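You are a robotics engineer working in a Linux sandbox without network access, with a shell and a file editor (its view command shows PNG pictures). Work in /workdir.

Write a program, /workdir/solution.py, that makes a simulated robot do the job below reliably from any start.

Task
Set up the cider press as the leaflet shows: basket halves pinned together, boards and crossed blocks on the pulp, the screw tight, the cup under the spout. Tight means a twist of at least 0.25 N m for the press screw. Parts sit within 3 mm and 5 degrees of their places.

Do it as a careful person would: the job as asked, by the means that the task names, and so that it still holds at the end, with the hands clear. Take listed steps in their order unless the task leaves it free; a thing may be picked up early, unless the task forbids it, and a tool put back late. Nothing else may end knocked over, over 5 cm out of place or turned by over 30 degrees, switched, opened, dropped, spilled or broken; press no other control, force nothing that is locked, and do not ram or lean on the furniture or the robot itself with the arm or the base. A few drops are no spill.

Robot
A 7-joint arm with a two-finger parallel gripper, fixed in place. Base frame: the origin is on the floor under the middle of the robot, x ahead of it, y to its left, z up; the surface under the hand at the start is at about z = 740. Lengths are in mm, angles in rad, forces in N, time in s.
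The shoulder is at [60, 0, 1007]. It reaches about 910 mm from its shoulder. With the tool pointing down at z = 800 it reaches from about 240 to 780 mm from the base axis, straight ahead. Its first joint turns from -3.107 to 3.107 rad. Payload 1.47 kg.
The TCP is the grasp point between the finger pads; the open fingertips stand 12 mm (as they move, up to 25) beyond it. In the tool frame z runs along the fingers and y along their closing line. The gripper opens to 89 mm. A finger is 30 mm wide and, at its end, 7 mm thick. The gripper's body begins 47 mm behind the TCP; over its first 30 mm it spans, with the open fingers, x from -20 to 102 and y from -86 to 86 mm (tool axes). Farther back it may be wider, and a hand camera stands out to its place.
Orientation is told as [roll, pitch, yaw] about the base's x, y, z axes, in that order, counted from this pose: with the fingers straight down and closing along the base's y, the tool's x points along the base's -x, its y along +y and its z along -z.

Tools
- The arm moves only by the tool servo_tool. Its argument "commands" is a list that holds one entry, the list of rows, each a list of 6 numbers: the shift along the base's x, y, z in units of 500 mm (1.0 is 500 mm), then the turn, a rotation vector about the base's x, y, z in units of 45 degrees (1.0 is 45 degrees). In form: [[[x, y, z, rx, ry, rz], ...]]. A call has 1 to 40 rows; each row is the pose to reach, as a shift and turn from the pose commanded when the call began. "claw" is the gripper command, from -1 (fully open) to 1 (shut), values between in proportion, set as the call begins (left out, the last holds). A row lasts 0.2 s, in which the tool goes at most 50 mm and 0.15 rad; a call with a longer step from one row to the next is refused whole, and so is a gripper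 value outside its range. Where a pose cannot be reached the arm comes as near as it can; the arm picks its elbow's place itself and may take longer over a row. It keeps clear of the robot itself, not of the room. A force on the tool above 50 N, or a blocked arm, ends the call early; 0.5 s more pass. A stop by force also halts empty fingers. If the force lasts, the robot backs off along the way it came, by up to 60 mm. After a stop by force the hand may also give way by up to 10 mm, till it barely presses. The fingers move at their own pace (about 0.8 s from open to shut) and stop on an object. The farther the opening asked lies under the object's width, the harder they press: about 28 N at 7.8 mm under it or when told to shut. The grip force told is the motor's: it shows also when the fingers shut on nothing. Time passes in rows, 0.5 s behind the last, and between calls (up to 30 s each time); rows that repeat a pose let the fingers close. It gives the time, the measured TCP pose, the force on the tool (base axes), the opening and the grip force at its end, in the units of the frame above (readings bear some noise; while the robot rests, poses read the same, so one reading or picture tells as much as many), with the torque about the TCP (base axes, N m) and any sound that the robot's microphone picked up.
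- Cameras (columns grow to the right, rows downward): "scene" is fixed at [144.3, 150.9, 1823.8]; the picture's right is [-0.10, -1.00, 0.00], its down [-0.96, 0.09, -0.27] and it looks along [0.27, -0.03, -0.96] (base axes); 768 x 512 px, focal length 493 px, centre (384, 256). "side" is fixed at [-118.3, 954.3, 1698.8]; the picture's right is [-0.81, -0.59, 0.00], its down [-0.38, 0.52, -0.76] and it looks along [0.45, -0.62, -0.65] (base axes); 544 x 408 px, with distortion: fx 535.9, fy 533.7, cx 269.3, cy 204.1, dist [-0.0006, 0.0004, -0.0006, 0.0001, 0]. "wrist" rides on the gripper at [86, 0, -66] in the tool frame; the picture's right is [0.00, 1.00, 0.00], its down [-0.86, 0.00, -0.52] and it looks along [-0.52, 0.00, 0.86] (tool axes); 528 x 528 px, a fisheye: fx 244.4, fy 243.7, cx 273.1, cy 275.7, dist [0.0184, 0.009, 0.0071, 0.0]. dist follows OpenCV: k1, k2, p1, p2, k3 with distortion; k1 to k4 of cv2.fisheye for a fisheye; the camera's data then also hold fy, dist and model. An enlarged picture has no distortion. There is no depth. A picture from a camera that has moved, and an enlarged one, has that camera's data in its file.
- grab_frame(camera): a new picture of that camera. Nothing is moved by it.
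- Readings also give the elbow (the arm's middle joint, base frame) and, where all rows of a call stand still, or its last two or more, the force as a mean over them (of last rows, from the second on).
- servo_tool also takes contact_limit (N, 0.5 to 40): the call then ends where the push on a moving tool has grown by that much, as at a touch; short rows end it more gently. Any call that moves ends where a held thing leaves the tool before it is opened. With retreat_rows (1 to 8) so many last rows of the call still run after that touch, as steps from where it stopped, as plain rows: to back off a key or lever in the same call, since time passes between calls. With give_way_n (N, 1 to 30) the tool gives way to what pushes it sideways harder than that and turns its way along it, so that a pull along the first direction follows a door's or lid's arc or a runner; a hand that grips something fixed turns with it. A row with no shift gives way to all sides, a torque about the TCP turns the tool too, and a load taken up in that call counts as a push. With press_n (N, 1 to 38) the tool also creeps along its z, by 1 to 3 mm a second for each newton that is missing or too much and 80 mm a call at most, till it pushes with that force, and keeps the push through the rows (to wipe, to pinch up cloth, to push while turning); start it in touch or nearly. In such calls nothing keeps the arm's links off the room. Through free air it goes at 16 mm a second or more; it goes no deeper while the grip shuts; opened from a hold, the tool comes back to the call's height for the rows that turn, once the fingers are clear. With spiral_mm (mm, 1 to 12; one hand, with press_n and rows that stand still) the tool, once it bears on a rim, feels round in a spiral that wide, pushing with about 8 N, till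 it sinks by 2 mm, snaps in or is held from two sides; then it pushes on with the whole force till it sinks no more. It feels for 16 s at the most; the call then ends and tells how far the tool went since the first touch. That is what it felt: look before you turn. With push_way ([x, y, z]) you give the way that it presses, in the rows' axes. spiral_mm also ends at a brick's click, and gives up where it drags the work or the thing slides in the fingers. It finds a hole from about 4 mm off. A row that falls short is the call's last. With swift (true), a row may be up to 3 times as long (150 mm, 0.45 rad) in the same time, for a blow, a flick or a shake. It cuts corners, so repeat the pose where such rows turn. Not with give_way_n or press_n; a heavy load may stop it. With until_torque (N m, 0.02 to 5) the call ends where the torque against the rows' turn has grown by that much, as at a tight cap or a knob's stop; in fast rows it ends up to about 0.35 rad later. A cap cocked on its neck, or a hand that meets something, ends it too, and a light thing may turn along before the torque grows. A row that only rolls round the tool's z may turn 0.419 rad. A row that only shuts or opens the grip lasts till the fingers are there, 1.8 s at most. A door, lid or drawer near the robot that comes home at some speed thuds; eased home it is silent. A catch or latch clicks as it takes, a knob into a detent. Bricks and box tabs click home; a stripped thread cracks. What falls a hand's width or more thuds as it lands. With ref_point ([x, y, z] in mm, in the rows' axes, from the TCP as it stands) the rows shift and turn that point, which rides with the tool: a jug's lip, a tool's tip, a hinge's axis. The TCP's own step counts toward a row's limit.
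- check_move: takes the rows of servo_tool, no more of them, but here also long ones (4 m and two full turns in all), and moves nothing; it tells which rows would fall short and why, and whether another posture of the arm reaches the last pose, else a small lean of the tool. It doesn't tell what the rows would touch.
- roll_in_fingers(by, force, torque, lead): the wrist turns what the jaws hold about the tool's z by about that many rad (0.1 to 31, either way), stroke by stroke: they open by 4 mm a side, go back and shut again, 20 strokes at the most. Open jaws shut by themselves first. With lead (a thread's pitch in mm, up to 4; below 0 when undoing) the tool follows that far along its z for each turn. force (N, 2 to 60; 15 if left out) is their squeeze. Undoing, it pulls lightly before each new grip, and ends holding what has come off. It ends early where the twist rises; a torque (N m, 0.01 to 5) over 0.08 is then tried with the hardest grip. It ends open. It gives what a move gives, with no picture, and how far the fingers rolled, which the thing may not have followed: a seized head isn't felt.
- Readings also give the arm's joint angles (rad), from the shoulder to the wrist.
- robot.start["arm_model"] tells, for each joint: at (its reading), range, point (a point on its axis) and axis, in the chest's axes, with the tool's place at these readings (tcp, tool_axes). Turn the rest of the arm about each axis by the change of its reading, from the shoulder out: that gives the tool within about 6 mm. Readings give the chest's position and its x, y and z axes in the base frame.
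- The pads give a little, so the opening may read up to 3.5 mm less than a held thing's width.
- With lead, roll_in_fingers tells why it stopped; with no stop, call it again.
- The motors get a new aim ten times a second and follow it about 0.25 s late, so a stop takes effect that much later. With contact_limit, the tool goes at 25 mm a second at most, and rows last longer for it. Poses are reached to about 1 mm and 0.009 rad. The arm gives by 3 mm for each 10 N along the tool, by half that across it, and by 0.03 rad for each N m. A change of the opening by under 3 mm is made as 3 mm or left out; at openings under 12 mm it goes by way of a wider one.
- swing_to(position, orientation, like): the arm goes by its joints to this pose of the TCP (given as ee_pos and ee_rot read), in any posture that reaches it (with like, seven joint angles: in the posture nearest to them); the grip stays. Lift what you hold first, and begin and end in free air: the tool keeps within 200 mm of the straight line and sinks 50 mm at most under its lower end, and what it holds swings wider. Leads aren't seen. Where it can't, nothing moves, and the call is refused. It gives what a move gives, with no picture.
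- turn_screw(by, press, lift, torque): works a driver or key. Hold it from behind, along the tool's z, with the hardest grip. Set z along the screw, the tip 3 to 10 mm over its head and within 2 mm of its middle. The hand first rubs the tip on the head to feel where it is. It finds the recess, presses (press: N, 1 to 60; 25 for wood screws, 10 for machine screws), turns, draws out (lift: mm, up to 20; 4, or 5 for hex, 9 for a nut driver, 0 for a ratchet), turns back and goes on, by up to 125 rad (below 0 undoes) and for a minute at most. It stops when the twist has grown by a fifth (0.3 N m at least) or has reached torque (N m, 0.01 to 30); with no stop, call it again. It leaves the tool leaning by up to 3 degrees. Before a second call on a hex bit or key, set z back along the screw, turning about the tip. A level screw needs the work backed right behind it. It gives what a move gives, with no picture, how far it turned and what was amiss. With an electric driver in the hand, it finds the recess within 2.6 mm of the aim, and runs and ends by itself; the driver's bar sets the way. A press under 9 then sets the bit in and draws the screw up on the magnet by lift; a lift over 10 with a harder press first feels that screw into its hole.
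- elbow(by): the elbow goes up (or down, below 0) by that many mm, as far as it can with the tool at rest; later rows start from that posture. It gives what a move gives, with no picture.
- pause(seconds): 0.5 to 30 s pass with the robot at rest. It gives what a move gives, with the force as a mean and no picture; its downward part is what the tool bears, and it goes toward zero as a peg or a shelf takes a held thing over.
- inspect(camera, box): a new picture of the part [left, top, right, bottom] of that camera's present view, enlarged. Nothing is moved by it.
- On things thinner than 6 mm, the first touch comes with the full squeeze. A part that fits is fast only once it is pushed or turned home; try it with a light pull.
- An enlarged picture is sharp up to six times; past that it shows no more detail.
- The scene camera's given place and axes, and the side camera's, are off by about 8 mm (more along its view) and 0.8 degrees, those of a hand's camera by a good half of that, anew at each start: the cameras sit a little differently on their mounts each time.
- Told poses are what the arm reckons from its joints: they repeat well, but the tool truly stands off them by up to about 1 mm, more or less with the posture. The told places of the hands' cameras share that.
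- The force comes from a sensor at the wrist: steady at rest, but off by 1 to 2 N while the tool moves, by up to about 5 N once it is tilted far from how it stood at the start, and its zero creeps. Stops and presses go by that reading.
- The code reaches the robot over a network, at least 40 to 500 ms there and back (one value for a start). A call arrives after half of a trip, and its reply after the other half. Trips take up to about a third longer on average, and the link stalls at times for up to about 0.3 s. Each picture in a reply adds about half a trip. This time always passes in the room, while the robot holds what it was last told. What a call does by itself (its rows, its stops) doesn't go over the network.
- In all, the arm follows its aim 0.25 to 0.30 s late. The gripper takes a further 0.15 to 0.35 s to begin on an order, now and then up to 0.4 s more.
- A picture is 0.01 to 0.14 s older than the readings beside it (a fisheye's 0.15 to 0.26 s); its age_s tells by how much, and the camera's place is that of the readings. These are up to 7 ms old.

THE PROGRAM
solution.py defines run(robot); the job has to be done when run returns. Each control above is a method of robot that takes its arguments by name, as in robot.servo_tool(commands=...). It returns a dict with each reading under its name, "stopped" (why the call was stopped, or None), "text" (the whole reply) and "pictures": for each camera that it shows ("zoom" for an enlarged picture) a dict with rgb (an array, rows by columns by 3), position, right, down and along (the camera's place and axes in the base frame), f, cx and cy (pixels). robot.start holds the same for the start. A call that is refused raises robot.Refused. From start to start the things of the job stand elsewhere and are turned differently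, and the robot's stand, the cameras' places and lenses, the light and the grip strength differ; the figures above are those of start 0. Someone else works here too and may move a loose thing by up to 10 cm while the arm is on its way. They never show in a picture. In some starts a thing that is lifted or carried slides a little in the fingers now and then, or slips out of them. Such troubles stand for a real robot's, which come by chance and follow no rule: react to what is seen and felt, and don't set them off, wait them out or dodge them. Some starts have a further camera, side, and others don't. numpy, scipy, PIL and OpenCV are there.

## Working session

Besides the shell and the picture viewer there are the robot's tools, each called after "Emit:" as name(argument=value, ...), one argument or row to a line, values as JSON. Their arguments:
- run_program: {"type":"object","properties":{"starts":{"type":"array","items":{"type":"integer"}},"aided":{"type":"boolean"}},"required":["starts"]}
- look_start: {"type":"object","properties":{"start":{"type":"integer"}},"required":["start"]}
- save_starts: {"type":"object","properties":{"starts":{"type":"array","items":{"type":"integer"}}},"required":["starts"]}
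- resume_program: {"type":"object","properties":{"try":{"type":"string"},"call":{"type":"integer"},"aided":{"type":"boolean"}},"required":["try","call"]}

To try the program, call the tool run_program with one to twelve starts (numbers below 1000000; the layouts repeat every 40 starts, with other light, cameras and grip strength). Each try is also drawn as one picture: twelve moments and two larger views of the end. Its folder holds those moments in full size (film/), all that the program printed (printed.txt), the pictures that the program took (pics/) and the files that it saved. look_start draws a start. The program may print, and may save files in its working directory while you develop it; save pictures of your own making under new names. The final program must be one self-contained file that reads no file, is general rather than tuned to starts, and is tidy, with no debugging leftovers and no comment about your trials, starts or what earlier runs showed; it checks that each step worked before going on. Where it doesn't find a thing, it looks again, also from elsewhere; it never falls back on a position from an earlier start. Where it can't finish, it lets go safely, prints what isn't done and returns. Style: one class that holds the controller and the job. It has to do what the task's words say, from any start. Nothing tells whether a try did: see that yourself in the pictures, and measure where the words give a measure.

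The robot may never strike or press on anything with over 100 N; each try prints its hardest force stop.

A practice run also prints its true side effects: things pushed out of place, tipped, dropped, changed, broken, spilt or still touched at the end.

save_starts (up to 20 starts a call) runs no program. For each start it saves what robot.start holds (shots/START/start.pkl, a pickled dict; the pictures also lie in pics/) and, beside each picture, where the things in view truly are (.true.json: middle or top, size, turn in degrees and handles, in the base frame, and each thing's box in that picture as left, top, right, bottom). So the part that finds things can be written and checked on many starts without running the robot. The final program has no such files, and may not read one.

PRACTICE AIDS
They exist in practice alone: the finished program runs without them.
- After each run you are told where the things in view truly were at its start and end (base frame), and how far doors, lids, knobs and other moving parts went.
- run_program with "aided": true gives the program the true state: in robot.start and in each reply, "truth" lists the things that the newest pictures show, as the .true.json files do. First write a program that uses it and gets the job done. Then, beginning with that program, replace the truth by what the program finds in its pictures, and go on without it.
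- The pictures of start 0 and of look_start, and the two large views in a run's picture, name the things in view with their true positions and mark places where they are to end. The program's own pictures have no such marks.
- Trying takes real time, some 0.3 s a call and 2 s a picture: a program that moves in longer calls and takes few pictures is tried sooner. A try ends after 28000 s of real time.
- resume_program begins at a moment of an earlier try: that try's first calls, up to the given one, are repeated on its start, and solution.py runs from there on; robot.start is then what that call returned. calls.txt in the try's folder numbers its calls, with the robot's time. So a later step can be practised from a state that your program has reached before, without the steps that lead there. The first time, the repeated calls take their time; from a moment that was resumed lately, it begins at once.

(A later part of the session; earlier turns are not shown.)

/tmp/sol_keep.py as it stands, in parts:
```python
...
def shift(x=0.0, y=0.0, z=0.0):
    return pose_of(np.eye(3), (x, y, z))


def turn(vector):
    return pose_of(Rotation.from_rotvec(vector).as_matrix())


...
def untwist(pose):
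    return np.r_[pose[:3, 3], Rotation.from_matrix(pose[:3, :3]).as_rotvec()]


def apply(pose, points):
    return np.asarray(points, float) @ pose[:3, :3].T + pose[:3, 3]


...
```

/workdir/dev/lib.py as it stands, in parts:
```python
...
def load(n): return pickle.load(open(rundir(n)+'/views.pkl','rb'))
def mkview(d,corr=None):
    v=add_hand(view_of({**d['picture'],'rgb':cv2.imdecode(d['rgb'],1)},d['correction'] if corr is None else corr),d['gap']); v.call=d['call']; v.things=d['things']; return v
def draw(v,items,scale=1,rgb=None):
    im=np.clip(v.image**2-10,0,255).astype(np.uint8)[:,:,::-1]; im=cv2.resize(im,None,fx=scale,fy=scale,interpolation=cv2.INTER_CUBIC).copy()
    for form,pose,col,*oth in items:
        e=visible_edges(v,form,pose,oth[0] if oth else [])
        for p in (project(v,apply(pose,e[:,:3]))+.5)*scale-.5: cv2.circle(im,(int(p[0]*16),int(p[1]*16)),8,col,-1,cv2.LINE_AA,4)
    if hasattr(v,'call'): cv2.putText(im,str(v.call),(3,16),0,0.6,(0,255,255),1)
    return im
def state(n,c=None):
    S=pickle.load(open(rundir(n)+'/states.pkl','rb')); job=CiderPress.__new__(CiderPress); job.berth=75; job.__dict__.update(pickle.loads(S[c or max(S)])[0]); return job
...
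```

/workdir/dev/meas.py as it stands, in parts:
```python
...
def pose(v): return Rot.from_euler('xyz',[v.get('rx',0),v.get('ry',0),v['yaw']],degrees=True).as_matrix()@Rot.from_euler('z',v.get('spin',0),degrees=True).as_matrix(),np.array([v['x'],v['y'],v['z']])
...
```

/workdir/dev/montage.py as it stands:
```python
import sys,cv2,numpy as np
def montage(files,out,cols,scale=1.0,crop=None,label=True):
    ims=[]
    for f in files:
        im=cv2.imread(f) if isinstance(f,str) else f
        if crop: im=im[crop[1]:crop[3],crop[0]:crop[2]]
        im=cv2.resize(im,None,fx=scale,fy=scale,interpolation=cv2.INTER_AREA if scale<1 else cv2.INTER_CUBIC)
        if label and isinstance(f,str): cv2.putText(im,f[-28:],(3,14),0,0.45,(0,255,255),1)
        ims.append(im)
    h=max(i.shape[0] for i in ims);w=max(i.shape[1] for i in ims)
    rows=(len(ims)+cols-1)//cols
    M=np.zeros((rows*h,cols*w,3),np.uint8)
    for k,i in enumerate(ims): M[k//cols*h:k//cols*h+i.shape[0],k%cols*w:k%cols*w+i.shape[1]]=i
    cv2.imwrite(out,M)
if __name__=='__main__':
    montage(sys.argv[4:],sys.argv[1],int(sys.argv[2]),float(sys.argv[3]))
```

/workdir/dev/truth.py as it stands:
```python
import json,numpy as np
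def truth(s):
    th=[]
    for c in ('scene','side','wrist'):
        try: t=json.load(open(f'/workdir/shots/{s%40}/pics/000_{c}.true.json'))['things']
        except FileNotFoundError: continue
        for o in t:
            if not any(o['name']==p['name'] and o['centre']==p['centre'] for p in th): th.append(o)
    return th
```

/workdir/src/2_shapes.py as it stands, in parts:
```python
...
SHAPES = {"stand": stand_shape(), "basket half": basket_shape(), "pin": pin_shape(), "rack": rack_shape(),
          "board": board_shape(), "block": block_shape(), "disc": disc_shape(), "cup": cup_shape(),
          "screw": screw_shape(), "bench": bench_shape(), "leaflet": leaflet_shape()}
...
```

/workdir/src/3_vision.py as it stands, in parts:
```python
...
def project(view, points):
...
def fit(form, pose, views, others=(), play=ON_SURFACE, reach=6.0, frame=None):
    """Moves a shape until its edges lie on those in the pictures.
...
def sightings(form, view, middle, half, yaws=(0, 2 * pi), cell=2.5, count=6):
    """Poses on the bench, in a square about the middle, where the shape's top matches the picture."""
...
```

```bash
cd /workdir; sed -n 723,945p src/5_job.py
```

```text
    def grip_costs(self, grips, paths, gaps, obstacles, limit):
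        """What each grip costs on its path of tool poses: inf out of reach or without room.

        Room is checked in the order of the cost so far, and only up to the limit's number of good grips.
        """
        joints, strain = self.inverse(np.reshape(paths, (-1, 4, 4)))
        joints, strain = joints.reshape(len(paths), -1, 7), strain.reshape(len(paths), -1).max(axis=1) + grips
        body = np.array(paths) @ HAND_BODY.T
        beyond, height = self.border @ body, body[..., 2, :] - BENCH_Z
        strain += 4 * ((beyond > 0) & (height < np.minimum(25 + 0.7 * beyond, 80))).any(axis=(1, 2))
        costs = np.full(len(paths), np.inf)
        for k in np.argsort(strain)[:np.isfinite(strain).sum()]:
            room = self.room(joints[k], gaps[k], obstacles).min(axis=0)
            if room.min() > 0.3:
                costs[k] = strain[k] + np.sum(2 * ramp(room, 3.5, 0) + 0.3 * ramp(room, 25, 5))
                if np.isfinite(costs).sum() >= limit:
                    break
        return costs

    def way_out(self, thing):
        """The offsets by which a thing is lifted."""
        local = apply(inv(self.stand.pose), thing.pose[:3, 3])
        if thing.kind == "cup" and upright(thing.pose) and norm(local - [135, 0, 16]) < 25:
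            return min(self.ways_in("cup"), key=lambda ways: ways[0] @ self.ahead)[::-1]
        return np.array([Z * (60 if upright(thing.pose) and thing.kind in ("pin", "screw") else 35)])

    def ways_in(self, kind, spot=None):
        """The ways by which a thing can come to the spot, each as offsets from it."""
        ways = np.array([WAY_IN[kind]] + CUP_FROM_THE_SIDE * (kind == "cup"))
        ways = ways @ (self.stand.pose @ spot.pose if kind == "board" else self.stand.pose)[:3, :3].T
        for half in self.spots("basket half"):
            if kind == "board" and half.thing and half.pose[0, 0] * spot.pose[0, 0] > 0:
                ways[:, :-1, :2] += (half.thing.pose - self.stand.pose)[:2, 3]  # past the rim, where that stands
        return ways

    def take_costs(self, thing, grips, obstacles, limit=np.inf):
        """What each grip costs for taking the thing; one that has failed before costs more."""
        tools = [thing.pose @ grip.tool for grip in grips]
        paths = [[tool, tool @ shift(z=-35), tool @ shift(z=-70), shift(*self.way_out(thing)[-1]) @ tool]
                 for tool in tools]
        costs = [grip.cost + flat_view(tool)
                 + sum(kind == thing.kind and norm(failed - grip.tool) < 3 for kind, failed in self.failed_grips)
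                 for grip, tool in zip(grips, tools)]
        return self.grip_costs(costs, paths, [g.opening for g in grips], obstacles, limit)

    def best_put(self, thing, grips, costs, targets, ways, spot=None):
        """Of the grips at these costs and the target poses, the best pair for setting the thing down."""
        outward = (targets[0][:3, 3] - self.base) * [1, 1, 0]
        if spot and thing.kind in ("board", "block", "disc") and norm(outward) > 600:  # leaned, it gets farther out
            targets = [leaned(thing.kind, target, lean * np.cross(unit(outward), Z))
                       for lean in (0, 0.03, 0.06) for target in targets]
        targets = np.array(targets)
        tools = targets @ np.array([grip.tool for grip in grips])[:, None]
        costs = costs[:, None] + 3 * np.arccos(np.clip(targets[:, 2, 2], -1, 1)) * (thing.kind != "screw")
        costs[(tools[..., 2, :3] @ HAND_OUTLINE.T).min(axis=2) + tools[..., 2, 3] < BENCH_Z] = np.inf
        costs += flat_view(tools) * toppled(thing)
        if thing.kind == "basket half":  # let go while tipped, it has to swing upright between the fingers
            costs += 15 * np.abs(tools[..., 2, 1]) * ((targets[:, 2, 2] > 0.8) & (targets[:, 2, 2] < 0.999))
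        if spot and thing.kind == "pin":  # from over the basket the camera does not see the eyes
            costs += 4 * (norm((tools @ CAMERA_MOUNT - self.stand.pose)[..., :2, 3], axis=-1) < 60)
        pairs = np.transpose(np.unravel_index(np.argsort(costs, axis=None), costs.shape))
        pairs = pairs[:np.isfinite(costs).sum()]
        if not len(pairs):
            return Record(cost=np.inf)
        hands = [[grips[k].opening, *np.rint(50 * tools[k, n].ravel())] for k, n in pairs]
        pairs = pairs[np.sort(np.unique(hands, axis=0, return_index=True)[1])[:2400]]
        paths = [[shift(*way) @ tools[k, n] for way in [0 * Z, 45 * Z, *ways[:2]]] for k, n in pairs]
        if spot and thing.kind == "pin":
            for path, (k, n) in zip(paths, pairs):
                path += [targets[n] @ shift(z=z) @ turn(-prong_side(grips[k]) * PIN_LEAN * X) @ grips[k].tool
                         for z in (25, 40)]
        totals = self.grip_costs(costs[tuple(pairs.T)], paths, [grips[k].opening - 3 for k, _ in pairs],
                                 self.obstacles(thing), 25)
        k, n = pairs[np.argmin(totals)]
        return Record(cost=totals.min(), thing=thing, grip=grips[k], target=targets[n], ways=ways, spot=spot)

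    def plans(self, thing, spots, obstacles=None):
        """For each spot on the press, the best way to bring the thing there in one grip."""
        grips = grips_of(thing)
        costs = self.take_costs(thing, grips, obstacles or self.obstacles())
        plans = []
        for spot in spots:
            targets = [self.stand.pose @ spot.pose @ spin for spin in spins(SYMMETRY[thing.kind])]
            options = (self.best_put(thing, grips, costs, targets, ways, spot)
                       for ways in self.ways_in(thing.kind, spot))
            plans.append(next((plan for plan in options if np.isfinite(plan.cost)), Record(cost=np.inf)))
        return plans

    def place_for(self, thing, spot):
        """The pose at the spot that is the nearest for the thing."""
        target = self.stand.pose @ spot.pose
        if thing.kind in ROUND + ("screw",):
            return target @ turn(untwist(inv(target) @ thing.pose)[5] * Z)
        return min((target @ spin for spin in spins(SYMMETRY[thing.kind])), key=lambda pose: displacement(thing, pose))

    def sits_at(self, thing, spot):
        """Whether the thing is at the spot, or only needs a nudge."""
        pose = self.place_for(thing, spot)
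        return (displacement(thing, pose) < (5.5 if thing.kind == "pin" else 12) and apart(thing.pose, pose)[1] < 0.2
                and thing.pose[2, 2] > 0.997)

    def is_off(self, spot):
        """Whether the thing at the spot lies so far from its very place that it should be set right."""
        thing, pose = spot.thing, self.place_for(spot.thing, spot)
        if thing.kind == "pin":
            return norm((thing.pose - pose)[:3, 3]) > TOLERANCE or apart(thing.pose, pose)[1] > radians(3.2)
        return displacement(thing, pose) > TOLERANCE

    def nudge(self, spot):
        """A plan that lifts the thing at the spot a little and sets it right."""
        thing, grips = spot.thing, grips_of(spot.thing)
        costs = self.take_costs(thing, grips, self.obstacles())
        return self.best_put(thing, grips, costs, [self.place_for(thing, spot)], np.array([4 * Z]), spot)

    def built_up(self, kind):
        """The obstacles that the press will be when a thing of that kind has its turn."""
        last = max(k for k, step in enumerate(self.steps) if step[0] == kind)
        return [obstacle(SHAPES[name], self.stand.pose @ spot.pose)
                for name, spots in self.steps[:last] for spot in spots]

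    def sites(self, radius, obstacles):
        """The best free points in the work area for setting down a thing of that size."""
        grid = np.array([[x, y, BENCH_Z + 10] for x in range(-300, 800, 20) for y in range(-600, 900, 20)])
        grid = grid[depth_outside(grid, [self.work_area]) < -20]
        space = depth_outside(grid, [planes for body in obstacles[1:] for planes in body.solids]) - radius
        merit = np.minimum(space, 60) - 0.2 * np.abs(norm((grid - self.base)[:, :2], axis=1) - 450)
        merit += 0.3 * np.minimum(norm(grid - self.stand.pose[:3, 3], axis=1), 300)
        merit[space < 6] = -np.inf
        for _ in range(4):
            if np.isfinite(merit.max()):
                centre = grid[np.argmax(merit)]
                merit[norm(grid - centre, axis=1) < 70] = -np.inf
                yield centre

    def stopover(self, thing, as_it_lies=False):
        """A plan that sets the thing down on a free part of the bench, from where one grip gets it to a spot.

        What cannot be stood up from where it is can be brought to a better site as it lies.
        """
        kind, grips = thing.kind, grips_of(thing)
        rests = ways_to_rest(thing) + [resting(kind, thing.pose[2, :3])] * as_it_lies
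        costs = self.take_costs(thing, grips, self.obstacles())
        if np.isinf(costs.min()) and not toppled(thing):
            grips = grips_of(thing, anyhow=True)
            costs = self.take_costs(thing, grips, self.obstacles())
        points = apply(rests[0], SHAPES[kind].edges[:, :3])
        middle = (points.min(axis=0) + points.max(axis=0)) / 2 * [1, 1, 0]
        later = self.obstacles(thing) + self.built_up(kind)
        if self.nearer:
            later.append(obstacle(SHAPES["stand"], self.nearer.pose))
        spots = [spot for spot in self.spots(kind) if not spot.thing][-2:]
        for centre in self.sites(norm((points - middle)[:, :2], axis=1).max(), later):
            if np.isinf(costs.min()) or as_it_lies and norm((centre - apply(thing.pose, MIDDLES[kind]))[:2]) < 70:
                break
            options = []
            for spin in spins(8 if SYMMETRY[kind] < 3 or kind == "screw" or toppled(thing) else 1):
                site = shift(*centre[:2], BENCH_Z) @ spin @ shift(*-middle)
                there = Record(kind=kind, pose=site @ rests[0])
                plan = self.best_put(thing, grips, costs, [site @ rest for rest in rests], [40 * Z, 12 * Z])
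                if np.isfinite(plan.cost):
                    onward = self.plans(there, spots, later + [obstacle(SHAPES[kind], there.pose)])
                    plan.onward = min(option.cost for option in onward)
                    plan.cost += plan.onward
                    options.append(plan)
            best = min(options, key=lambda plan: plan.cost, default=Record(cost=np.inf))
            if np.isfinite(best.cost):
                return best
        return Record(cost=np.inf)

    def choose(self, kind, spots):
        """The next move toward filling the spots: of the best assignment, the harder half first.

        What has fallen on the press is cleared away first, and what has toppled, other than a pin, is stood up.
        """
        loose = self.loose(kind)
        if len(loose) < len(spots):
            raise Setback(f"a {kind} was not found")
        loose = [t for t in loose if norm((t.pose - self.stand.pose)[:2, 3]) < 105] or loose
        for thing in loose:
            if toppled(thing) and kind != "pin" and np.isfinite((plan := self.stopover(thing)).cost):
                return plan
        table = [self.plans(thing, spots) for thing in loose]
        options = [[table[row][column] for column, row in enumerate(rows)]
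                   for rows in permutations(range(len(loose)), len(spots))] or [[plan] for row in table for plan in row]
        best = min(options, key=lambda plans: sum(min(plan.cost, 20) for plan in plans))
        direct = [plan for plan in best if np.isfinite(plan.cost)]
        if direct:
            plan = max(direct, key=lambda plan: plan.cost)
            if kind == "basket half" and plan.grip.cost > 2.5:
                detour = self.stopover(plan.thing)
                if np.isfinite(detour.cost) and detour.onward < plan.cost - 1.5:
                    return detour
            return plan
        neighbours = [t for t in self.loose() if not among(t, loose) and t.kind != "rack" and
                      any(clearance(t, thing) < 45 for thing in loose)]
        for thing in loose + sorted(neighbours, key=lambda t: min(clearance(t, thing) for thing in loose)):
            if not (thing.kind == "pin" and upright(thing.pose)) and np.isfinite((plan := self.stopover(thing)).cost):
                return plan
        for thing in filter(toppled, loose):
            if np.isfinite((plan := self.stopover(thing, as_it_lies=True)).cost):
                return plan
        self.forget(loose)
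        self.berth = NARROW_BERTH
        raise Setback(f"no grip was found for the {kind}")

    def walled_in(self, thing):
        """Whether the press, once built up, will leave no good grip on the thing."""
        obstacles = self.furniture + [obstacle(SHAPES[t.kind], t.pose) for t in (self.stand, thing)]
        return self.take_costs(thing, grips_of(thing), obstacles + self.built_up(thing.kind), 10).min() > 6

    def plan_ahead(self):
        """Decides whether the stand has to come nearer, and which parts have to be moved out of the way first."""
        inward = (self.base - self.stand.pose[:3, 3]) * [1, 1, 0]
        self.in_the_way = [t for t in self.loose() if t.kind in dict(self.steps[2:]) and self.walled_in(t)]
        self.nearer = None
        if norm(inward) > UPRIGHT_REACH:
            ahead = max(46, norm(inward) - UPRIGHT_REACH - 10) * unit(inward)
            places = [Record(kind="stand", pose=shift(*ahead + aside * np.cross(Z, ahead)) @ self.stand.pose)
                      for aside in (0, 0.4, -0.4, 0.8, -0.8)]
            self.nearer = max(places, key=lambda place: min([5] + [clearance(t, place) for t in self.loose("rack")]))
            self.in_the_way += [t for t in self.loose()
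                                if t.kind not in ("rack", "pin") and clearance(t, self.nearer) < 14]
```

```bash
cd /workdir; sed -n 1,41p src/5_job.py; echo ...; sed -n 1191,1264p src/5_job.py; echo ...; sed -n 1,68p src/4_parts.py; sed -n 200,206p src/4_parts.py
```

```text
# ---------------------------------------------------------------- the robot and the job

class CiderPress:
    def __init__(self, robot):
        self.robot, start = robot, robot.start
        model, chest = start["arm_model"], np.array(start["chest position"])
        self.model = Record(
            at=np.array(model["at"]), limits=np.array(model["range"]), points=model["point"] + chest,
            axes=unit(np.array(model["axis"])),
            tool=pose_of(Rotation.from_matrix(np.transpose(model["tool_axes"])).as_matrix(), model["tcp"] + chest))
        self.base = self.model.points[0]
        self.open_air = np.array([440, 150, BENCH_Z])
        self.tool = np.eye(4)
        self.held = None
        self.note(start)
        self.opening = self.gap
        self.lens = view_of(start["pictures"]["wrist"])
        self.correction = np.eye(4)
        self.stand = None
        self.ahead = X
        self.things = []
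        self.hunches = []
        self.earlier = {}
        self.last_seen = None
        self.work_area = None
        self.border = None
        self.front = None
        self.in_the_way = []
        self.nearer = None
        self.failed_grips = []
        self.moves = 0
        self.berth = WIDE_BERTH
        self.steps = leaflet_steps()
        self.tight = False
        self.mast = obstacle(drum(22, 0, 1000), shift(*(self.base + MAST)[:2], BENCH_Z))
        self.furniture = [obstacle(box(-2000, 2000, -2000, 2000, -50, 0, step=2000), shift(z=BENCH_Z)),
                          obstacle(drum(49, 0, 310), shift(*self.base[:2], BENCH_Z)), self.mast]

    # ------------------------------------------------------------ the arm's geometry

...
    def begun(self):
        """The number of the last step that has been begun."""
        return max([k for k, (_, spots) in enumerate(self.steps) if any(spot.thing for spot in spots)], default=0)

    def next_step(self):
        """Does the next thing that the leaflet asks for. Tells whether there was any."""
        checkpoint(self)  #D
        while self.in_the_way:
            thing = self.in_the_way.pop()
            if among(thing, self.things) and np.isfinite((plan := self.stopover(thing)).cost):
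                self.carry_out(plan)
        if self.nearer:
            self.draw_stand_in()
        for step, (kind, spots) in enumerate(self.steps):
            if step >= self.begun() and not (kind == "screw" and spots[0].thing):
                things = self.loose(kind) + [spot.thing for spot in spots if spot.thing]
                for spot in spots:
                    spot.thing = next((thing for thing in things if self.sits_at(thing, spot)), None)
            for spot in spots:
                if (spot.thing and step >= self.begun() and kind != "screw" and spot.tries < 5 and self.is_off(spot)
                        and np.isfinite((plan := self.nudge(spot)).cost)):
                    self.carry_out(plan)
                    return True
            if free := [spot for spot in spots if not spot.thing]:
                self.carry_out(self.choose(kind, free))
                return True
            if kind == "screw" and not self.tight:
                self.tighten(spots[0].thing)
                return True
        return False

    def recover(self, again):
        """Gets the hand free and finds out anew where everything is; after another setback, in another order."""
        self.back_off()
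        if self.work_area is not None:
            self.set_opening(88)
            self.find_missing(None if again else self.last_seen)
            self.review()

    def undone(self):
        """What the leaflet still asks for."""
        names = [kind for kind, spots in self.steps for spot in spots if not spot.thing]
        return names + ["tightening the screw"] * (not self.tight)

    def run(self):
        setbacks, trouble = Counter(), None
        while setbacks[len(self.undone())] < 6:
            try:
                if trouble:
                    self.recover(setbacks[len(self.undone())] % 2 == 0)
                if self.work_area is None:
                    self.survey()
                while self.next_step():
                    pass
                print("The cider press is set up.")
                return
            except (Setback, ValueError, self.robot.Refused) as setback:
                dbg("SETBACK", setback, traceback.format_exc() if isinstance(setback, ValueError) else "")  #D
                trouble = setback
                setbacks[len(self.undone())] += 2 if "not found" in str(trouble) else 1
        self.give_up(trouble)

    def give_up(self, trouble):
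        """Lets go, takes the hand up out of the way, and tells what is not done."""
        with suppress(Setback, self.robot.Refused):
            self.back_off()
        with suppress(Setback, self.robot.Refused):
            self.travel(self.vantage(self.open_air, pi, 0, 480))
        print(f"Stopped, because {trouble}. Not done: {', '.join(self.undone())}.")


def run(robot):
    debug_run(robot); return  #D
    CiderPress(robot).run()
...

# ---------------------------------------------------------------- the parts, their grips and their places

def pinches(point, heading, width, floor=None, leans=(0, 15, 30, 45), cost=0.0, plays=(10, 6)):
    """Grips about a point, closing across the heading and leaning about their closing line.

    The fingertips go down to the floor height, or 12 mm past the point where none is given.
    """
    grips = []
    for flip, lean, play in product((0, pi), radians(sorted({*leans, *(-a for a in leans)})), plays):
        depth = 12 if floor is None else (point[2] - floor - 15 * abs(np.sin(lean))) / np.cos(lean)
        tool = shift(*point) @ turn((heading + flip) * Z) @ turn(lean * Y) @ TOOL_DOWN
        grips.append(Record(tool=tool @ shift(z=depth - fingertip(width)), width=width, opening=width + play,
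                            cost=cost + abs(lean) + abs(10 - play) / 5))
    return grips


def grips_around(pose, point, closing, width, cost=0.0, depths=(-2, 3, 9, 15), play=11):
    """Grips from above and from the sides on one handhold of a thing that lies anyhow."""
    closing = pose[:3, :3] @ closing
    if abs(closing[2]) > 0.9:
        return []
    down = unit(closing[2] * closing - Z)
    frame = inv(pose) @ pose_of(np.c_[np.cross(closing, down), closing, down], apply(pose, point))
    return [Record(tool=frame @ turn(flip * Z) @ turn(lean * Y) @ shift(aside, 0, depth - fingertip(width)),
                   width=width, opening=min(width + play, 88.5),
                   cost=cost + abs(lean) / 2 + (15 - depth + abs(aside)) / 8)
            for flip, lean, aside, depth in product((0, pi), radians(range(-63, 64, 9)), (-9, 0, 9), depths)]


def grips_of(thing, anyhow=False):
    """Ways to take a thing, as tool poses in its own frame: the exact ones, or any that hold it."""
    kind, headings = thing.kind, np.arange(6) * pi / 6
    if anyhow or toppled(thing):
        options = [grips_around(thing.pose, *hold) for hold in HANDHOLDS[kind]]
    elif kind == "basket half":
        options = [pinches(apply(turn(a * Z), [66.8, 0, z]), a + pi / 2, 13, floor, [lean],
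                           cost + 0.6 * abs(a), (11, 16))
                   for a in np.arange(-4, 5) * STAVE_PITCH for lean, z, floor, cost in WALL_GRIPS]
    elif kind == "pin":
        options = [pinches([0, 0, 21], heading, width, 15.5, leans, cost + steep)
                   for heading, width, cost in ((pi / 2, 12, 0), (0, 26, 0.5))
                   for leans, steep in (((0, 10, 20), 0), ((30, 40), 2.5))]
    elif kind == "board":
        options = [pinches([30, y, 20], pi / 2, 14, 13.7, cost=abs(y) / 30) for y in (0, -15, 15)]
        options.append(pinches([30, 0, 21], 0, 80, 14.5, cost=2.0, plays=[9]))
    elif kind == "block":
        options = [pinches([0, y, 11], pi / 2, 22, 2.5, cost=abs(y) / 20) for y in (0, -12, 12, -24, 24, -36, 36)]
        options.append(pinches([0, 0, 12], 0, 84, 4, cost=4.5, plays=[5]))
    elif kind == "disc":
        options = [pinches([0, 0, 14], a, 32, 7.5, (0, 15, 30), plays=[10]) for a in headings]
    elif kind == "cup":
        options = [pinches([0, 0, 40], a, 56, leans=(0, 15, 30), plays=[10]) for a in headings]
        options += [pinches(apply(turn(a * Z), [24, 0, z]), a + pi / 2, 8, floor, [lean], 1.0, [play])
                    for a in np.arange(12) * pi / 6 for lean, z, floor, play in CUP_GRIPS]
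    elif upright(thing.pose):
        options = [[grip for grip in pinches([0, 0, 115], a, 54, plays=[14]) if grip.tool[2, 0] < 0.01]
                   for a in headings]
    else:
        level = np.arctan2(*thing.pose[2, 1::-1])
        knob = pinches([0, 0, 114.5], level, 54, leans=range(0, 91, 10), plays=(14, 9))
        options = [[grip for grip in knob if grip.tool[2, 0] < 0.01],
                   pinches([0, 0, 72], level, 11, leans=range(70, 121, 10), plays=[14])]
        across = unit(np.cross(thing.pose[2, :3], Z))
        options += [grips_around(thing.pose, z * Z, across, 11, 3.0, ON_SHAFT) for z in (45, 70)]
    return [grip for option in options for grip in option]


def obstacle(form, pose):
    """A shape's solids where it stands, with a ball around them."""
    middle = (form.corners.min(axis=0) + form.corners.max(axis=0)) / 2
    return Record(solids=[planes @ inv(pose) for planes in form.solids], middle=apply(pose, middle),
                  radius=1.1 * norm(form.corners - middle, axis=1).max())
```

```bash
cd /workdir; sed -n 163,291p src/3_vision.py; cat dev/lib.py | head -70
```

```text
def fit(form, pose, views, others=(), play=ON_SURFACE, reach=6.0, frame=None):
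    """Moves a shape until its edges lie on those in the pictures.

    play tells how freely it may shift along and turn about the axes of frame (level and through
    its middle, if not given). The result's quality, from 0 to 1, tells how well edges and colours match.
    """
    others = list(others)
    if frame is None:
        frame = shift(*apply(pose, form.edges[:, :3].mean(axis=0)))
    start, drift = inv(frame) @ pose, np.zeros(6)
    for stage, width in enumerate((1.6 * reach, max(reach / 3, 1.5), max(reach / 6, 1.5), 1.2, 1.0)):
        if stage < 2:
            seen = [(view, visible_edges(view, form, pose, others)) for view in views]
            seen = [(view, edges) for view, edges in seen if len(edges)]
            if sum(len(edges) for _, edges in seen) < 16:
                return Record(pose=pose, quality=0.0, edges=0.0, colour=0.0, alone=0.0, count=0)
        scans = [scan(view, edges, pose, width) for view, edges in seen]
        if stage == 0:
            drift += best_twist(scans, frame, play, reach)
        else:
            offsets, weights = np.hstack([nearest_edges(s) for s in scans])
            rows = np.vstack([leverage(s, frame) for s in scans])
            tolerance = scans[0].offsets[-1] / 3
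            drift += solve(rows, offsets, weights, play, drift, tolerance)
        pose = frame @ twist(drift) @ start
    edges = np.mean(weights * (np.abs(offsets) < 1.7 * tolerance))
    colour, alone = colour_match(form, pose, views, others)
    return Record(pose=pose, quality=edges * (0.7 + 0.3 * colour), edges=edges, colour=colour, alone=alone,
                  count=len(weights))


def colour_match(form, pose, views, others):
    """How well a shape has its colours, and how free of wood it is round about on its worse side, from 0 to 1."""
    placed, groups = moved(pose, form), ([], [], [])
    group = (form.skin[:, 3] == NOT_WOOD) * (1 + (form.skin[:, 1] > 0))
    for view in views:
        pixels = project(view, placed.skin[:, :3])
        shown = in_picture(view, pixels) & ~hidden(placed.skin[:, :3], view.pose[:3, 3],
                                                   placed.solids + view.hand + others)
        if shown.any():
            for k, matches in zip(np.flatnonzero(shown), colours(view, pixels[None, shown])[:, 0].T):
                groups[group[k]].append(matches[int(form.skin[k, 3])])
    return np.mean(groups[0] or 0.7), min(np.mean(side or 1.0) for side in groups[1:])


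def uncovered(view, bodies=()):
    """A mask of the picture: 0 where the hand or one of the convex bodies (given by corners) shows, else 1."""
    free = np.ones(view.size[::-1], np.float32)
    for corners in [*view.hand_corners, *bodies]:
        cv2.fillConvexPoly(free, cv2.convexHull(project(view, corners).astype(np.int32)), 0)
    return free


def edge_map(view):
    return norm(np.dstack([cv2.Sobel(blurred(view, 0.6), cv2.CV_32F, *d) / 8 for d in ((1, 0), (0, 1))]), axis=2)


def novelties(view, earlier, explained):
    """How plainly, and around which points on the bench, the view has edges that an earlier edge map lacks."""
    fresh = ramp(edge_map(view) - 1.2 * maximum_filter(earlier, 3), 0.08, 0.35)
    fresh *= cv2.erode(uncovered(view, explained), np.ones((7, 7)))
    steps = np.arange(-650, 650, 2.5)
    ground = np.dstack([*np.meshgrid(steps, steps), np.zeros((len(steps),) * 2)]) + [*view.pose[:2, 3], BENCH_Z + 8]
    pixels = project(view, ground)
    merit = cv2.GaussianBlur(sample(fresh, pixels) * in_picture(view, pixels), (0, 0), 9)
    peaks = (merit == maximum_filter(merit, 35)) & (merit > 0.02)
    dbg("   novel", np.sort(merit[peaks])[::-1][:6] * 100, *np.rint(ground[peaks][np.argsort(-merit[peaks])][:4, :2]))  #D
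    return sorted(zip(merit[peaks], ground[peaks]), key=lambda peak: -peak[0])


def sightings(form, view, middle, half, yaws=(0, 2 * pi), cell=2.5, count=6):
    """Poses on the bench, in a square about the middle, where the shape's top matches the picture."""
    above = np.array([0, 0, 1e5])
    edges = outline_of(form, above)
    edges = edges[(np.abs(edges[:, 5]) < 0.7) & ~hidden(edges[:, :3] + [0, 0, 0.2], above, form.solids)]
    tops = np.lexsort((-edges[:, 2], *np.rint(edges[:, :2]).T))
    edges = edges[tops[np.r_[True, np.diff(np.rint(edges[tops, :2]), axis=0).any(axis=1)]]]
    edges = edges[np.random.default_rng(0).permutation(len(edges))[:110]]
    skin = form.skin[~hidden(form.skin[:, :3], above, form.solids)]
    radius = norm(np.vstack([edges[:, :2], skin[:, :2]]), axis=1).max()
    border, size = int(radius / cell) + 2, 2 * int(half / cell) + 1
    steps = cell * (np.arange(size + 2 * border) - border - size // 2)
    ground = np.dstack(np.meshgrid(middle[0] + steps, middle[1] + steps))
    pixel = norm(view.pose[:3, 3] - [*middle[:2], BENCH_Z]) / view.focal[0]
    free = uncovered(view)

    @lru_cache(maxsize=None)
    def layer(z):
        pixels = project(view, np.dstack([ground, np.full(ground.shape[:2], BENCH_Z + z)]))
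        shown = (in_picture(view, pixels) * sample(free, pixels)).astype(np.float32)
        plan = sample(blurred(view, 0.5 * cell / pixel), pixels)
        return [cv2.Sobel(plan, cv2.CV_32F, *d) / 8 * shown[..., None] for d in ((1, 0), (0, 1))], \
            colours(view, pixels) * shown

    @lru_cache(maxsize=None)
    def strength(z, sector, change):
        (dx, dy), _ = layer(z)
        across, along = (np.sin(a) * dx - np.cos(a) * dy for a in (sector * pi / 8, (sector + 4) * pi / 8))
        contrast = across @ np.float32(change) if any(change) else norm(across, axis=2)
        contrast = np.maximum(contrast - 0.7 * norm(along, axis=2), 0)
        return cv2.blur(contrast / (contrast + 0.25), (2, 2)).astype(np.float32)

    def summed(maps, points):
        total = np.zeros((size, size), np.float32)
        for chart, (x, y) in zip(maps, np.rint(points[:, :2] / cell).astype(int) + border):
            total += chart[y:y + size, x:x + size]
        return total / len(points)

    def level(z):
        return 6 * round(z / 6)

    best, best_yaw = np.zeros((size, size), np.float32), np.zeros((size, size))
    for yaw in np.arange(*yaws, 1.5 * cell / min(radius, 120)):
        turned = moved(turn(yaw * Z), shape(edges, skin=skin))
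        sectors = np.rint(np.arctan2(turned.edges[:, 4], turned.edges[:, 3]) * 8 / pi).astype(int)
        merit = summed([strength(level(e[2]), s % (16 if e[6:].any() else 8), tuple(e[6:]))
                        for e, s in zip(edges, sectors)], turned.edges)
        for group in (skin[:, 3] == NOT_WOOD, skin[:, 3] != NOT_WOOD):
            if group.any():
                merit *= 0.2 + summed([layer(level(z))[1][int(c)] for *_, z, c in skin[group]], turned.skin[group])
        best_yaw[merit > best] = yaw
        best = np.maximum(best, merit)
    rows, columns = np.nonzero((best == maximum_filter(best, int(20 / cell))) & (best > 0.4 * best.max()))
    order = np.argsort(-best[rows, columns])[:count]
    return [shift(*ground[r + border, c + border], BENCH_Z) @ turn(best_yaw[r, c] * Z)
            for r, c in zip(rows[order], columns[order])]

import sys,pickle,time,glob; sys.path.insert(0,'/workdir/dev')
for _f in sorted(glob.glob('/workdir/src/[1-5]_*.py'))+['/workdir/dev/hook.py']: exec(compile(open(_f).read(),_f,'exec'))
from truth import truth
from montage import montage
def dbg(*a):
    if VERBOSE: print(*[round(float(x), 2) if isinstance(x, (float, np.floating)) else x for x in a])
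VERBOSE=True
def checkpoint(job): pass
def cand(*a): pass
NAMES=_NAMES
def true_pose(o):
    k=NAMES.get(o['name']); c=o['centre']; y=radians(o['yaw'])
    off={'stand':(-90,30,84.5),'basket half':(90,38.5,55),'board':(90,31,13),'block':(0,0,10),'disc':(0,0,9),'pin':(0,0,2),'cup':(0,0,26),'rack':(0,0,20),'screw':(0,0,61.5)}[k]
    return k,shift(*c)@turn((y+radians(off[0]))*Z)@shift(-off[1],0,-off[2])
def add_hand(v,gap):
    tool=v.told@inv(CAMERA_MOUNT); h=hand_shape(round(gap)); v.hand=moved(tool,h).solids; v.hand_corners=[apply(tool,c) for c in h.boxes]
    return v
def rundir(n):
    a,_,b=str(n).partition('_'); return glob.glob(f'/workdir/runs/{int(a):03d}_'+(f'start{b}' if b else '*'))[0]
def load(n): return pickle.load(open(rundir(n)+'/views.pkl','rb'))
def mkview(d,corr=None):
    v=add_hand(view_of({**d['picture'],'rgb':cv2.imdecode(d['rgb'],1)},d['correction'] if corr is None else corr),d['gap']); v.call=d['call']; v.things=d['things']; return v
def draw(v,items,scale=1,rgb=None):
    im=np.clip(v.image**2-10,0,255).astype(np.uint8)[:,:,::-1]; im=cv2.resize(im,None,fx=scale,fy=scale,interpolation=cv2.INTER_CUBIC).copy()
    for form,pose,col,*oth in items:
        e=visible_edges(v,form,pose,oth[0] if oth else [])
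        for p in (project(v,apply(pose,e[:,:3]))+.5)*scale-.5: cv2.circle(im,(int(p[0]*16),int(p[1]*16)),8,col,-1,cv2.LINE_AA,4)
    if hasattr(v,'call'): cv2.putText(im,str(v.call),(3,16),0,0.6,(0,255,255),1)
    return im
def state(n,c=None):
    S=pickle.load(open(rundir(n)+'/states.pkl','rb')); job=CiderPress.__new__(CiderPress); job.berth=75; job.__dict__.update(pickle.loads(S[c or max(S)])[0]); return job
MID=_MID
def posture(*a): pass
```

```bash
cd /workdir/dev; export OMP_NUM_THREADS=1; cat > /tmp/l1.py <<'E'
from lib import *
V=load('41_215'); job=state('41_215',84)
print(len(V)); 
ims=[]
for d in V[:16]:
    p=d['picture']; print(d['call'], p['rgb'].shape if 'rgb' in p else None, np.rint(p['position']), np.round(p['along'],2), round(p['f']))
E
PYTHONPATH=. python3 /tmp/l1.py; ls /workdir/runs/041_start215/pics | head -20; python3 - <<'E'
import json
t=json.load(open('/workdir/shots/15/pics/000_scene.true.json')) if False else None
import glob
print(glob.glob('/workdir/shots/15/*/*'))
E
```

```text
000_scene.json
000_scene.png
000_side.json
000_side.png
000_wrist.json
000_wrist.png
008_wrist.json
008_wrist.png
009_zoom.json
009_zoom.png
012_zoom.json
012_zoom.png
016_zoom.json
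016_zoom.png
022_zoom.json
022_zoom.png
024_zoom.json
024_zoom.png
027_wrist.json
027_wrist.png
['/workdir/shots/15/pics/000_wrist.true.json', '/workdir/shots/15/pics/000_scene.png', '/workdir/shots/15/pics/000_side.true.json', '/workdir/shots/15/pics/000_wrist.json', '/workdir/shots/15/pics/000_scene.json', '/workdir/shots/15/pics/000_scene.true.json', '/workdir/shots/15/pics/000_wrist.png', '/workdir/shots/15/pics/000_side.json', '/workdir/shots/15/pics/000_side.png']Traceback (most recent call last):
  File "/tmp/l1.py", line 1, in <module>
    from lib import *
  File "/workdir/dev/lib.py", line 2, in <module>
    for _f in sorted(glob.glob('/workdir/src/[1-5]_*.py'))+['/workdir/dev/hook.py']: exec(compile(open(_f).read(),_f,'exec'))
                                                                                     ~~~~^^^^^^^^^^^^^^^^^^^^^^^^^^^^^^^^^^^^
  File "/workdir/src/1_geo.py", line 12, in <module>
    import cv2
ModuleNotFoundError: No module named 'cv2'
```

```bash
cd /workdir/dev; echo $PYTHONPATH; export OMP_NUM_THREADS=1; PYTHONPATH=.:$PYTHONPATH python3 /tmp/l1.py
```

```text
139
6 None [ 366.  465. 1210.] [-0. -0. -1.] 244
7 None [ 366.  465. 1210.] [-0. -0. -1.] 616
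9 None [ 457.  313. 1087.] [-0.21  0.52 -0.83] 441
12 None [ 478.  590. 1088.] [-0.33 -0.46 -0.83] 538
16 None [ 224.  479. 1087.] [ 0.56 -0.03 -0.82] 402
18 None [ 394.  470. 1170.] [ 0.    0.01 -1.  ] 575
20 None [ 198.  555. 1190.] [ 0.  0. -1.] 244
21 None [ 198.  555. 1190.] [ 0.  0. -1.] 608
22 None [ 198.  555. 1190.] [ 0.  0. -1.] 807
23 None [ 198.  555. 1190.] [ 0.  0. -1.] 642
24 None [ 198.  555. 1190.] [ 0.  0. -1.] 779
25 None [ 198.  555. 1190.] [ 0.  0. -1.] 1020
26 None [ 198.  555. 1190.] [ 0.  0. -1.] 598
27 None [ 198.  555. 1190.] [ 0.  0. -1.] 789
28 None [ 198.  555. 1190.] [ 0.  0. -1.] 624
29 None [ 198.  555. 1190.] [ 0.  0. -1.] 815
```

View /workdir/runs/041_start215/pics/008_wrist.png

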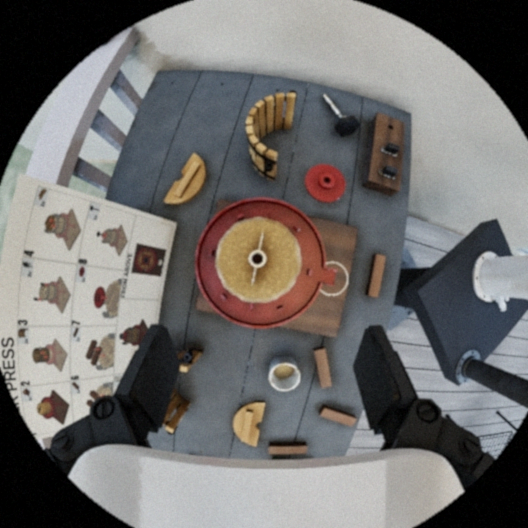

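View /workdir/runs/041_start215/pics/000_scene.png

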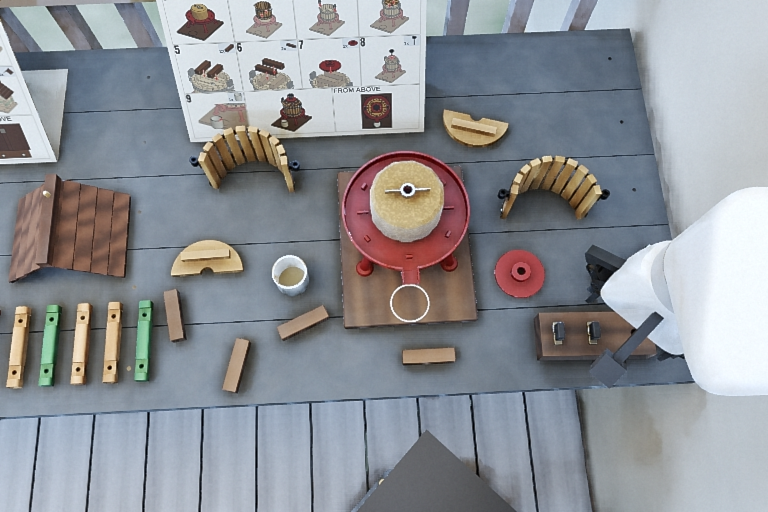

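```bash
cd /workdir/dev; export OMP_NUM_THREADS=1; cat > /tmp/l1.py <<'E'
from lib import *
import json
print([ (o['name'],o.get('centre'),o.get('yaw'),o.get('size')) for o in truth(15) if 'eaf' in o['name'] or 'sheet' in o['name'] or 'instr' in o['name']])
print(sorted({o['name'] for o in truth(15)}))
V=load('41_215'); job=state('41_215',84)
v=mkview(V[0],job.correction)
middle, ahead = job.stand.pose[:3,3], job.ahead; yaw=np.arctan2(ahead[1],ahead[0])
form=SHAPES['leaflet']
for p in sightings(form, v, middle + 170 * ahead, 260, (yaw - 0.4, yaw + 0.4), 5, count=14):
    f=fit(form,p,[v],reach=8); print(np.rint(p[:2,3]),round(untwist(p)[5],2),'->',np.rint(f.pose[:2,3]),round(untwist(f.pose)[5],2),round(f.quality,2),round(f.edges,2),round(f.colour,2),f.count, np.rint(apply(f.pose,[77,210,0])))
E
PYTHONPATH=.:$PYTHONPATH python3 /tmp/l1.py; ls ../runs/*/views.pkl | wc -l; nproc
```

```text
[]
['basket half', 'juice cup', 'locking pin', 'press screw', 'press stand', 'pressing block', 'pressing board', 'short green log', 'thrust disc']
[705. 416.] 0.77 -> [709. 417.] 0.79 0.36 0.41 0.6 102 [614. 619. 740.]
[585. 646.] 0.39 -> [585. 643.] 0.42 0.27 0.28 0.94 93 [568. 866. 740.]
[605. 626.] 0.46 -> [596. 620.] 0.43 0.29 0.29 1.0 94 [579. 843. 740.]
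[595. 616.] 0.39 -> [601. 608.] 0.43 0.33 0.34 0.9 94 [584. 831. 740.]
[665. 456.] 0.77 -> [671. 453.] 0.79 0.34 0.39 0.61 94 [576. 656. 740.]
[720. 426.] 0.83 -> [709. 416.] 0.79 0.35 0.4 0.6 101 [614. 619. 740.]
[685. 796.] 0.77 -> [686. 796.] 0.79 0.45 0.47 0.88 79 [592. 998. 740.]
[720. 401.] 0.77 -> [726. 399.] 0.79 0.29 0.34 0.56 101 [631. 602. 740.]
[655. 466.] 0.77 -> [652. 473.] 0.79 0.33 0.38 0.57 88 [557. 676. 740.]
[740. 381.] 0.77 -> [747. 380.] 0.79 0.35 0.41 0.47 99 [651. 582. 740.]
[755. 731.] 0.77 -> [750. 731.] 0.79 0.44 0.46 0.89 80 [656. 934. 740.]
[675. 391.] 0.64 -> [676. 399.] 0.67 0.14 0.17 0.56 102 [606. 612. 740.]
[660. 441.] 0.71 -> [683. 442.] 0.79 0.32 0.4 0.35 96 [588. 644. 740.]
[680. 701.] 0.77 -> [687. 698.] 0.82 0.23 0.24 0.89 87 [585. 898. 740.]
139
1
```

```bash
cd /workdir/dev; export OMP_NUM_THREADS=1; cat > /tmp/l1.py <<'E'
from lib import *
V=load('41_215'); job=state('41_215',84)
v=mkview(V[0],job.correction)
middle, ahead = job.stand.pose[:3,3], job.ahead; yaw=np.arctan2(ahead[1],ahead[0])
form=SHAPES['leaflet']
g=np.array([[x,y,740] for x in range(300,800,2) for y in range(300,900,2)])
px=project(v,g); o=g[np.argmin(norm(px-[176,222],axis=1))]; print(o, middle, yaw)
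p=shift(*o)@turn(yaw*Z); f=fit(form,p,[v],reach=8); print(untwist(f.pose),f.quality,f.edges,f.colour,f.count)
cv2.imwrite('/tmp/m1.png',draw(v,[(form,p,(0,0,255)),(form,f.pose,(0,255,0))],2))
E
PYTHONPATH=.:$PYTHONPATH python3 /tmp/l1.py
```

```text
[562 566 740] [390.98 465.1  740.01] 0.7944257001986837
[560.45 563.81 740.    -0.    -0.     0.79] 0.9047619047619048 0.9047619047619048 1.0 63
```

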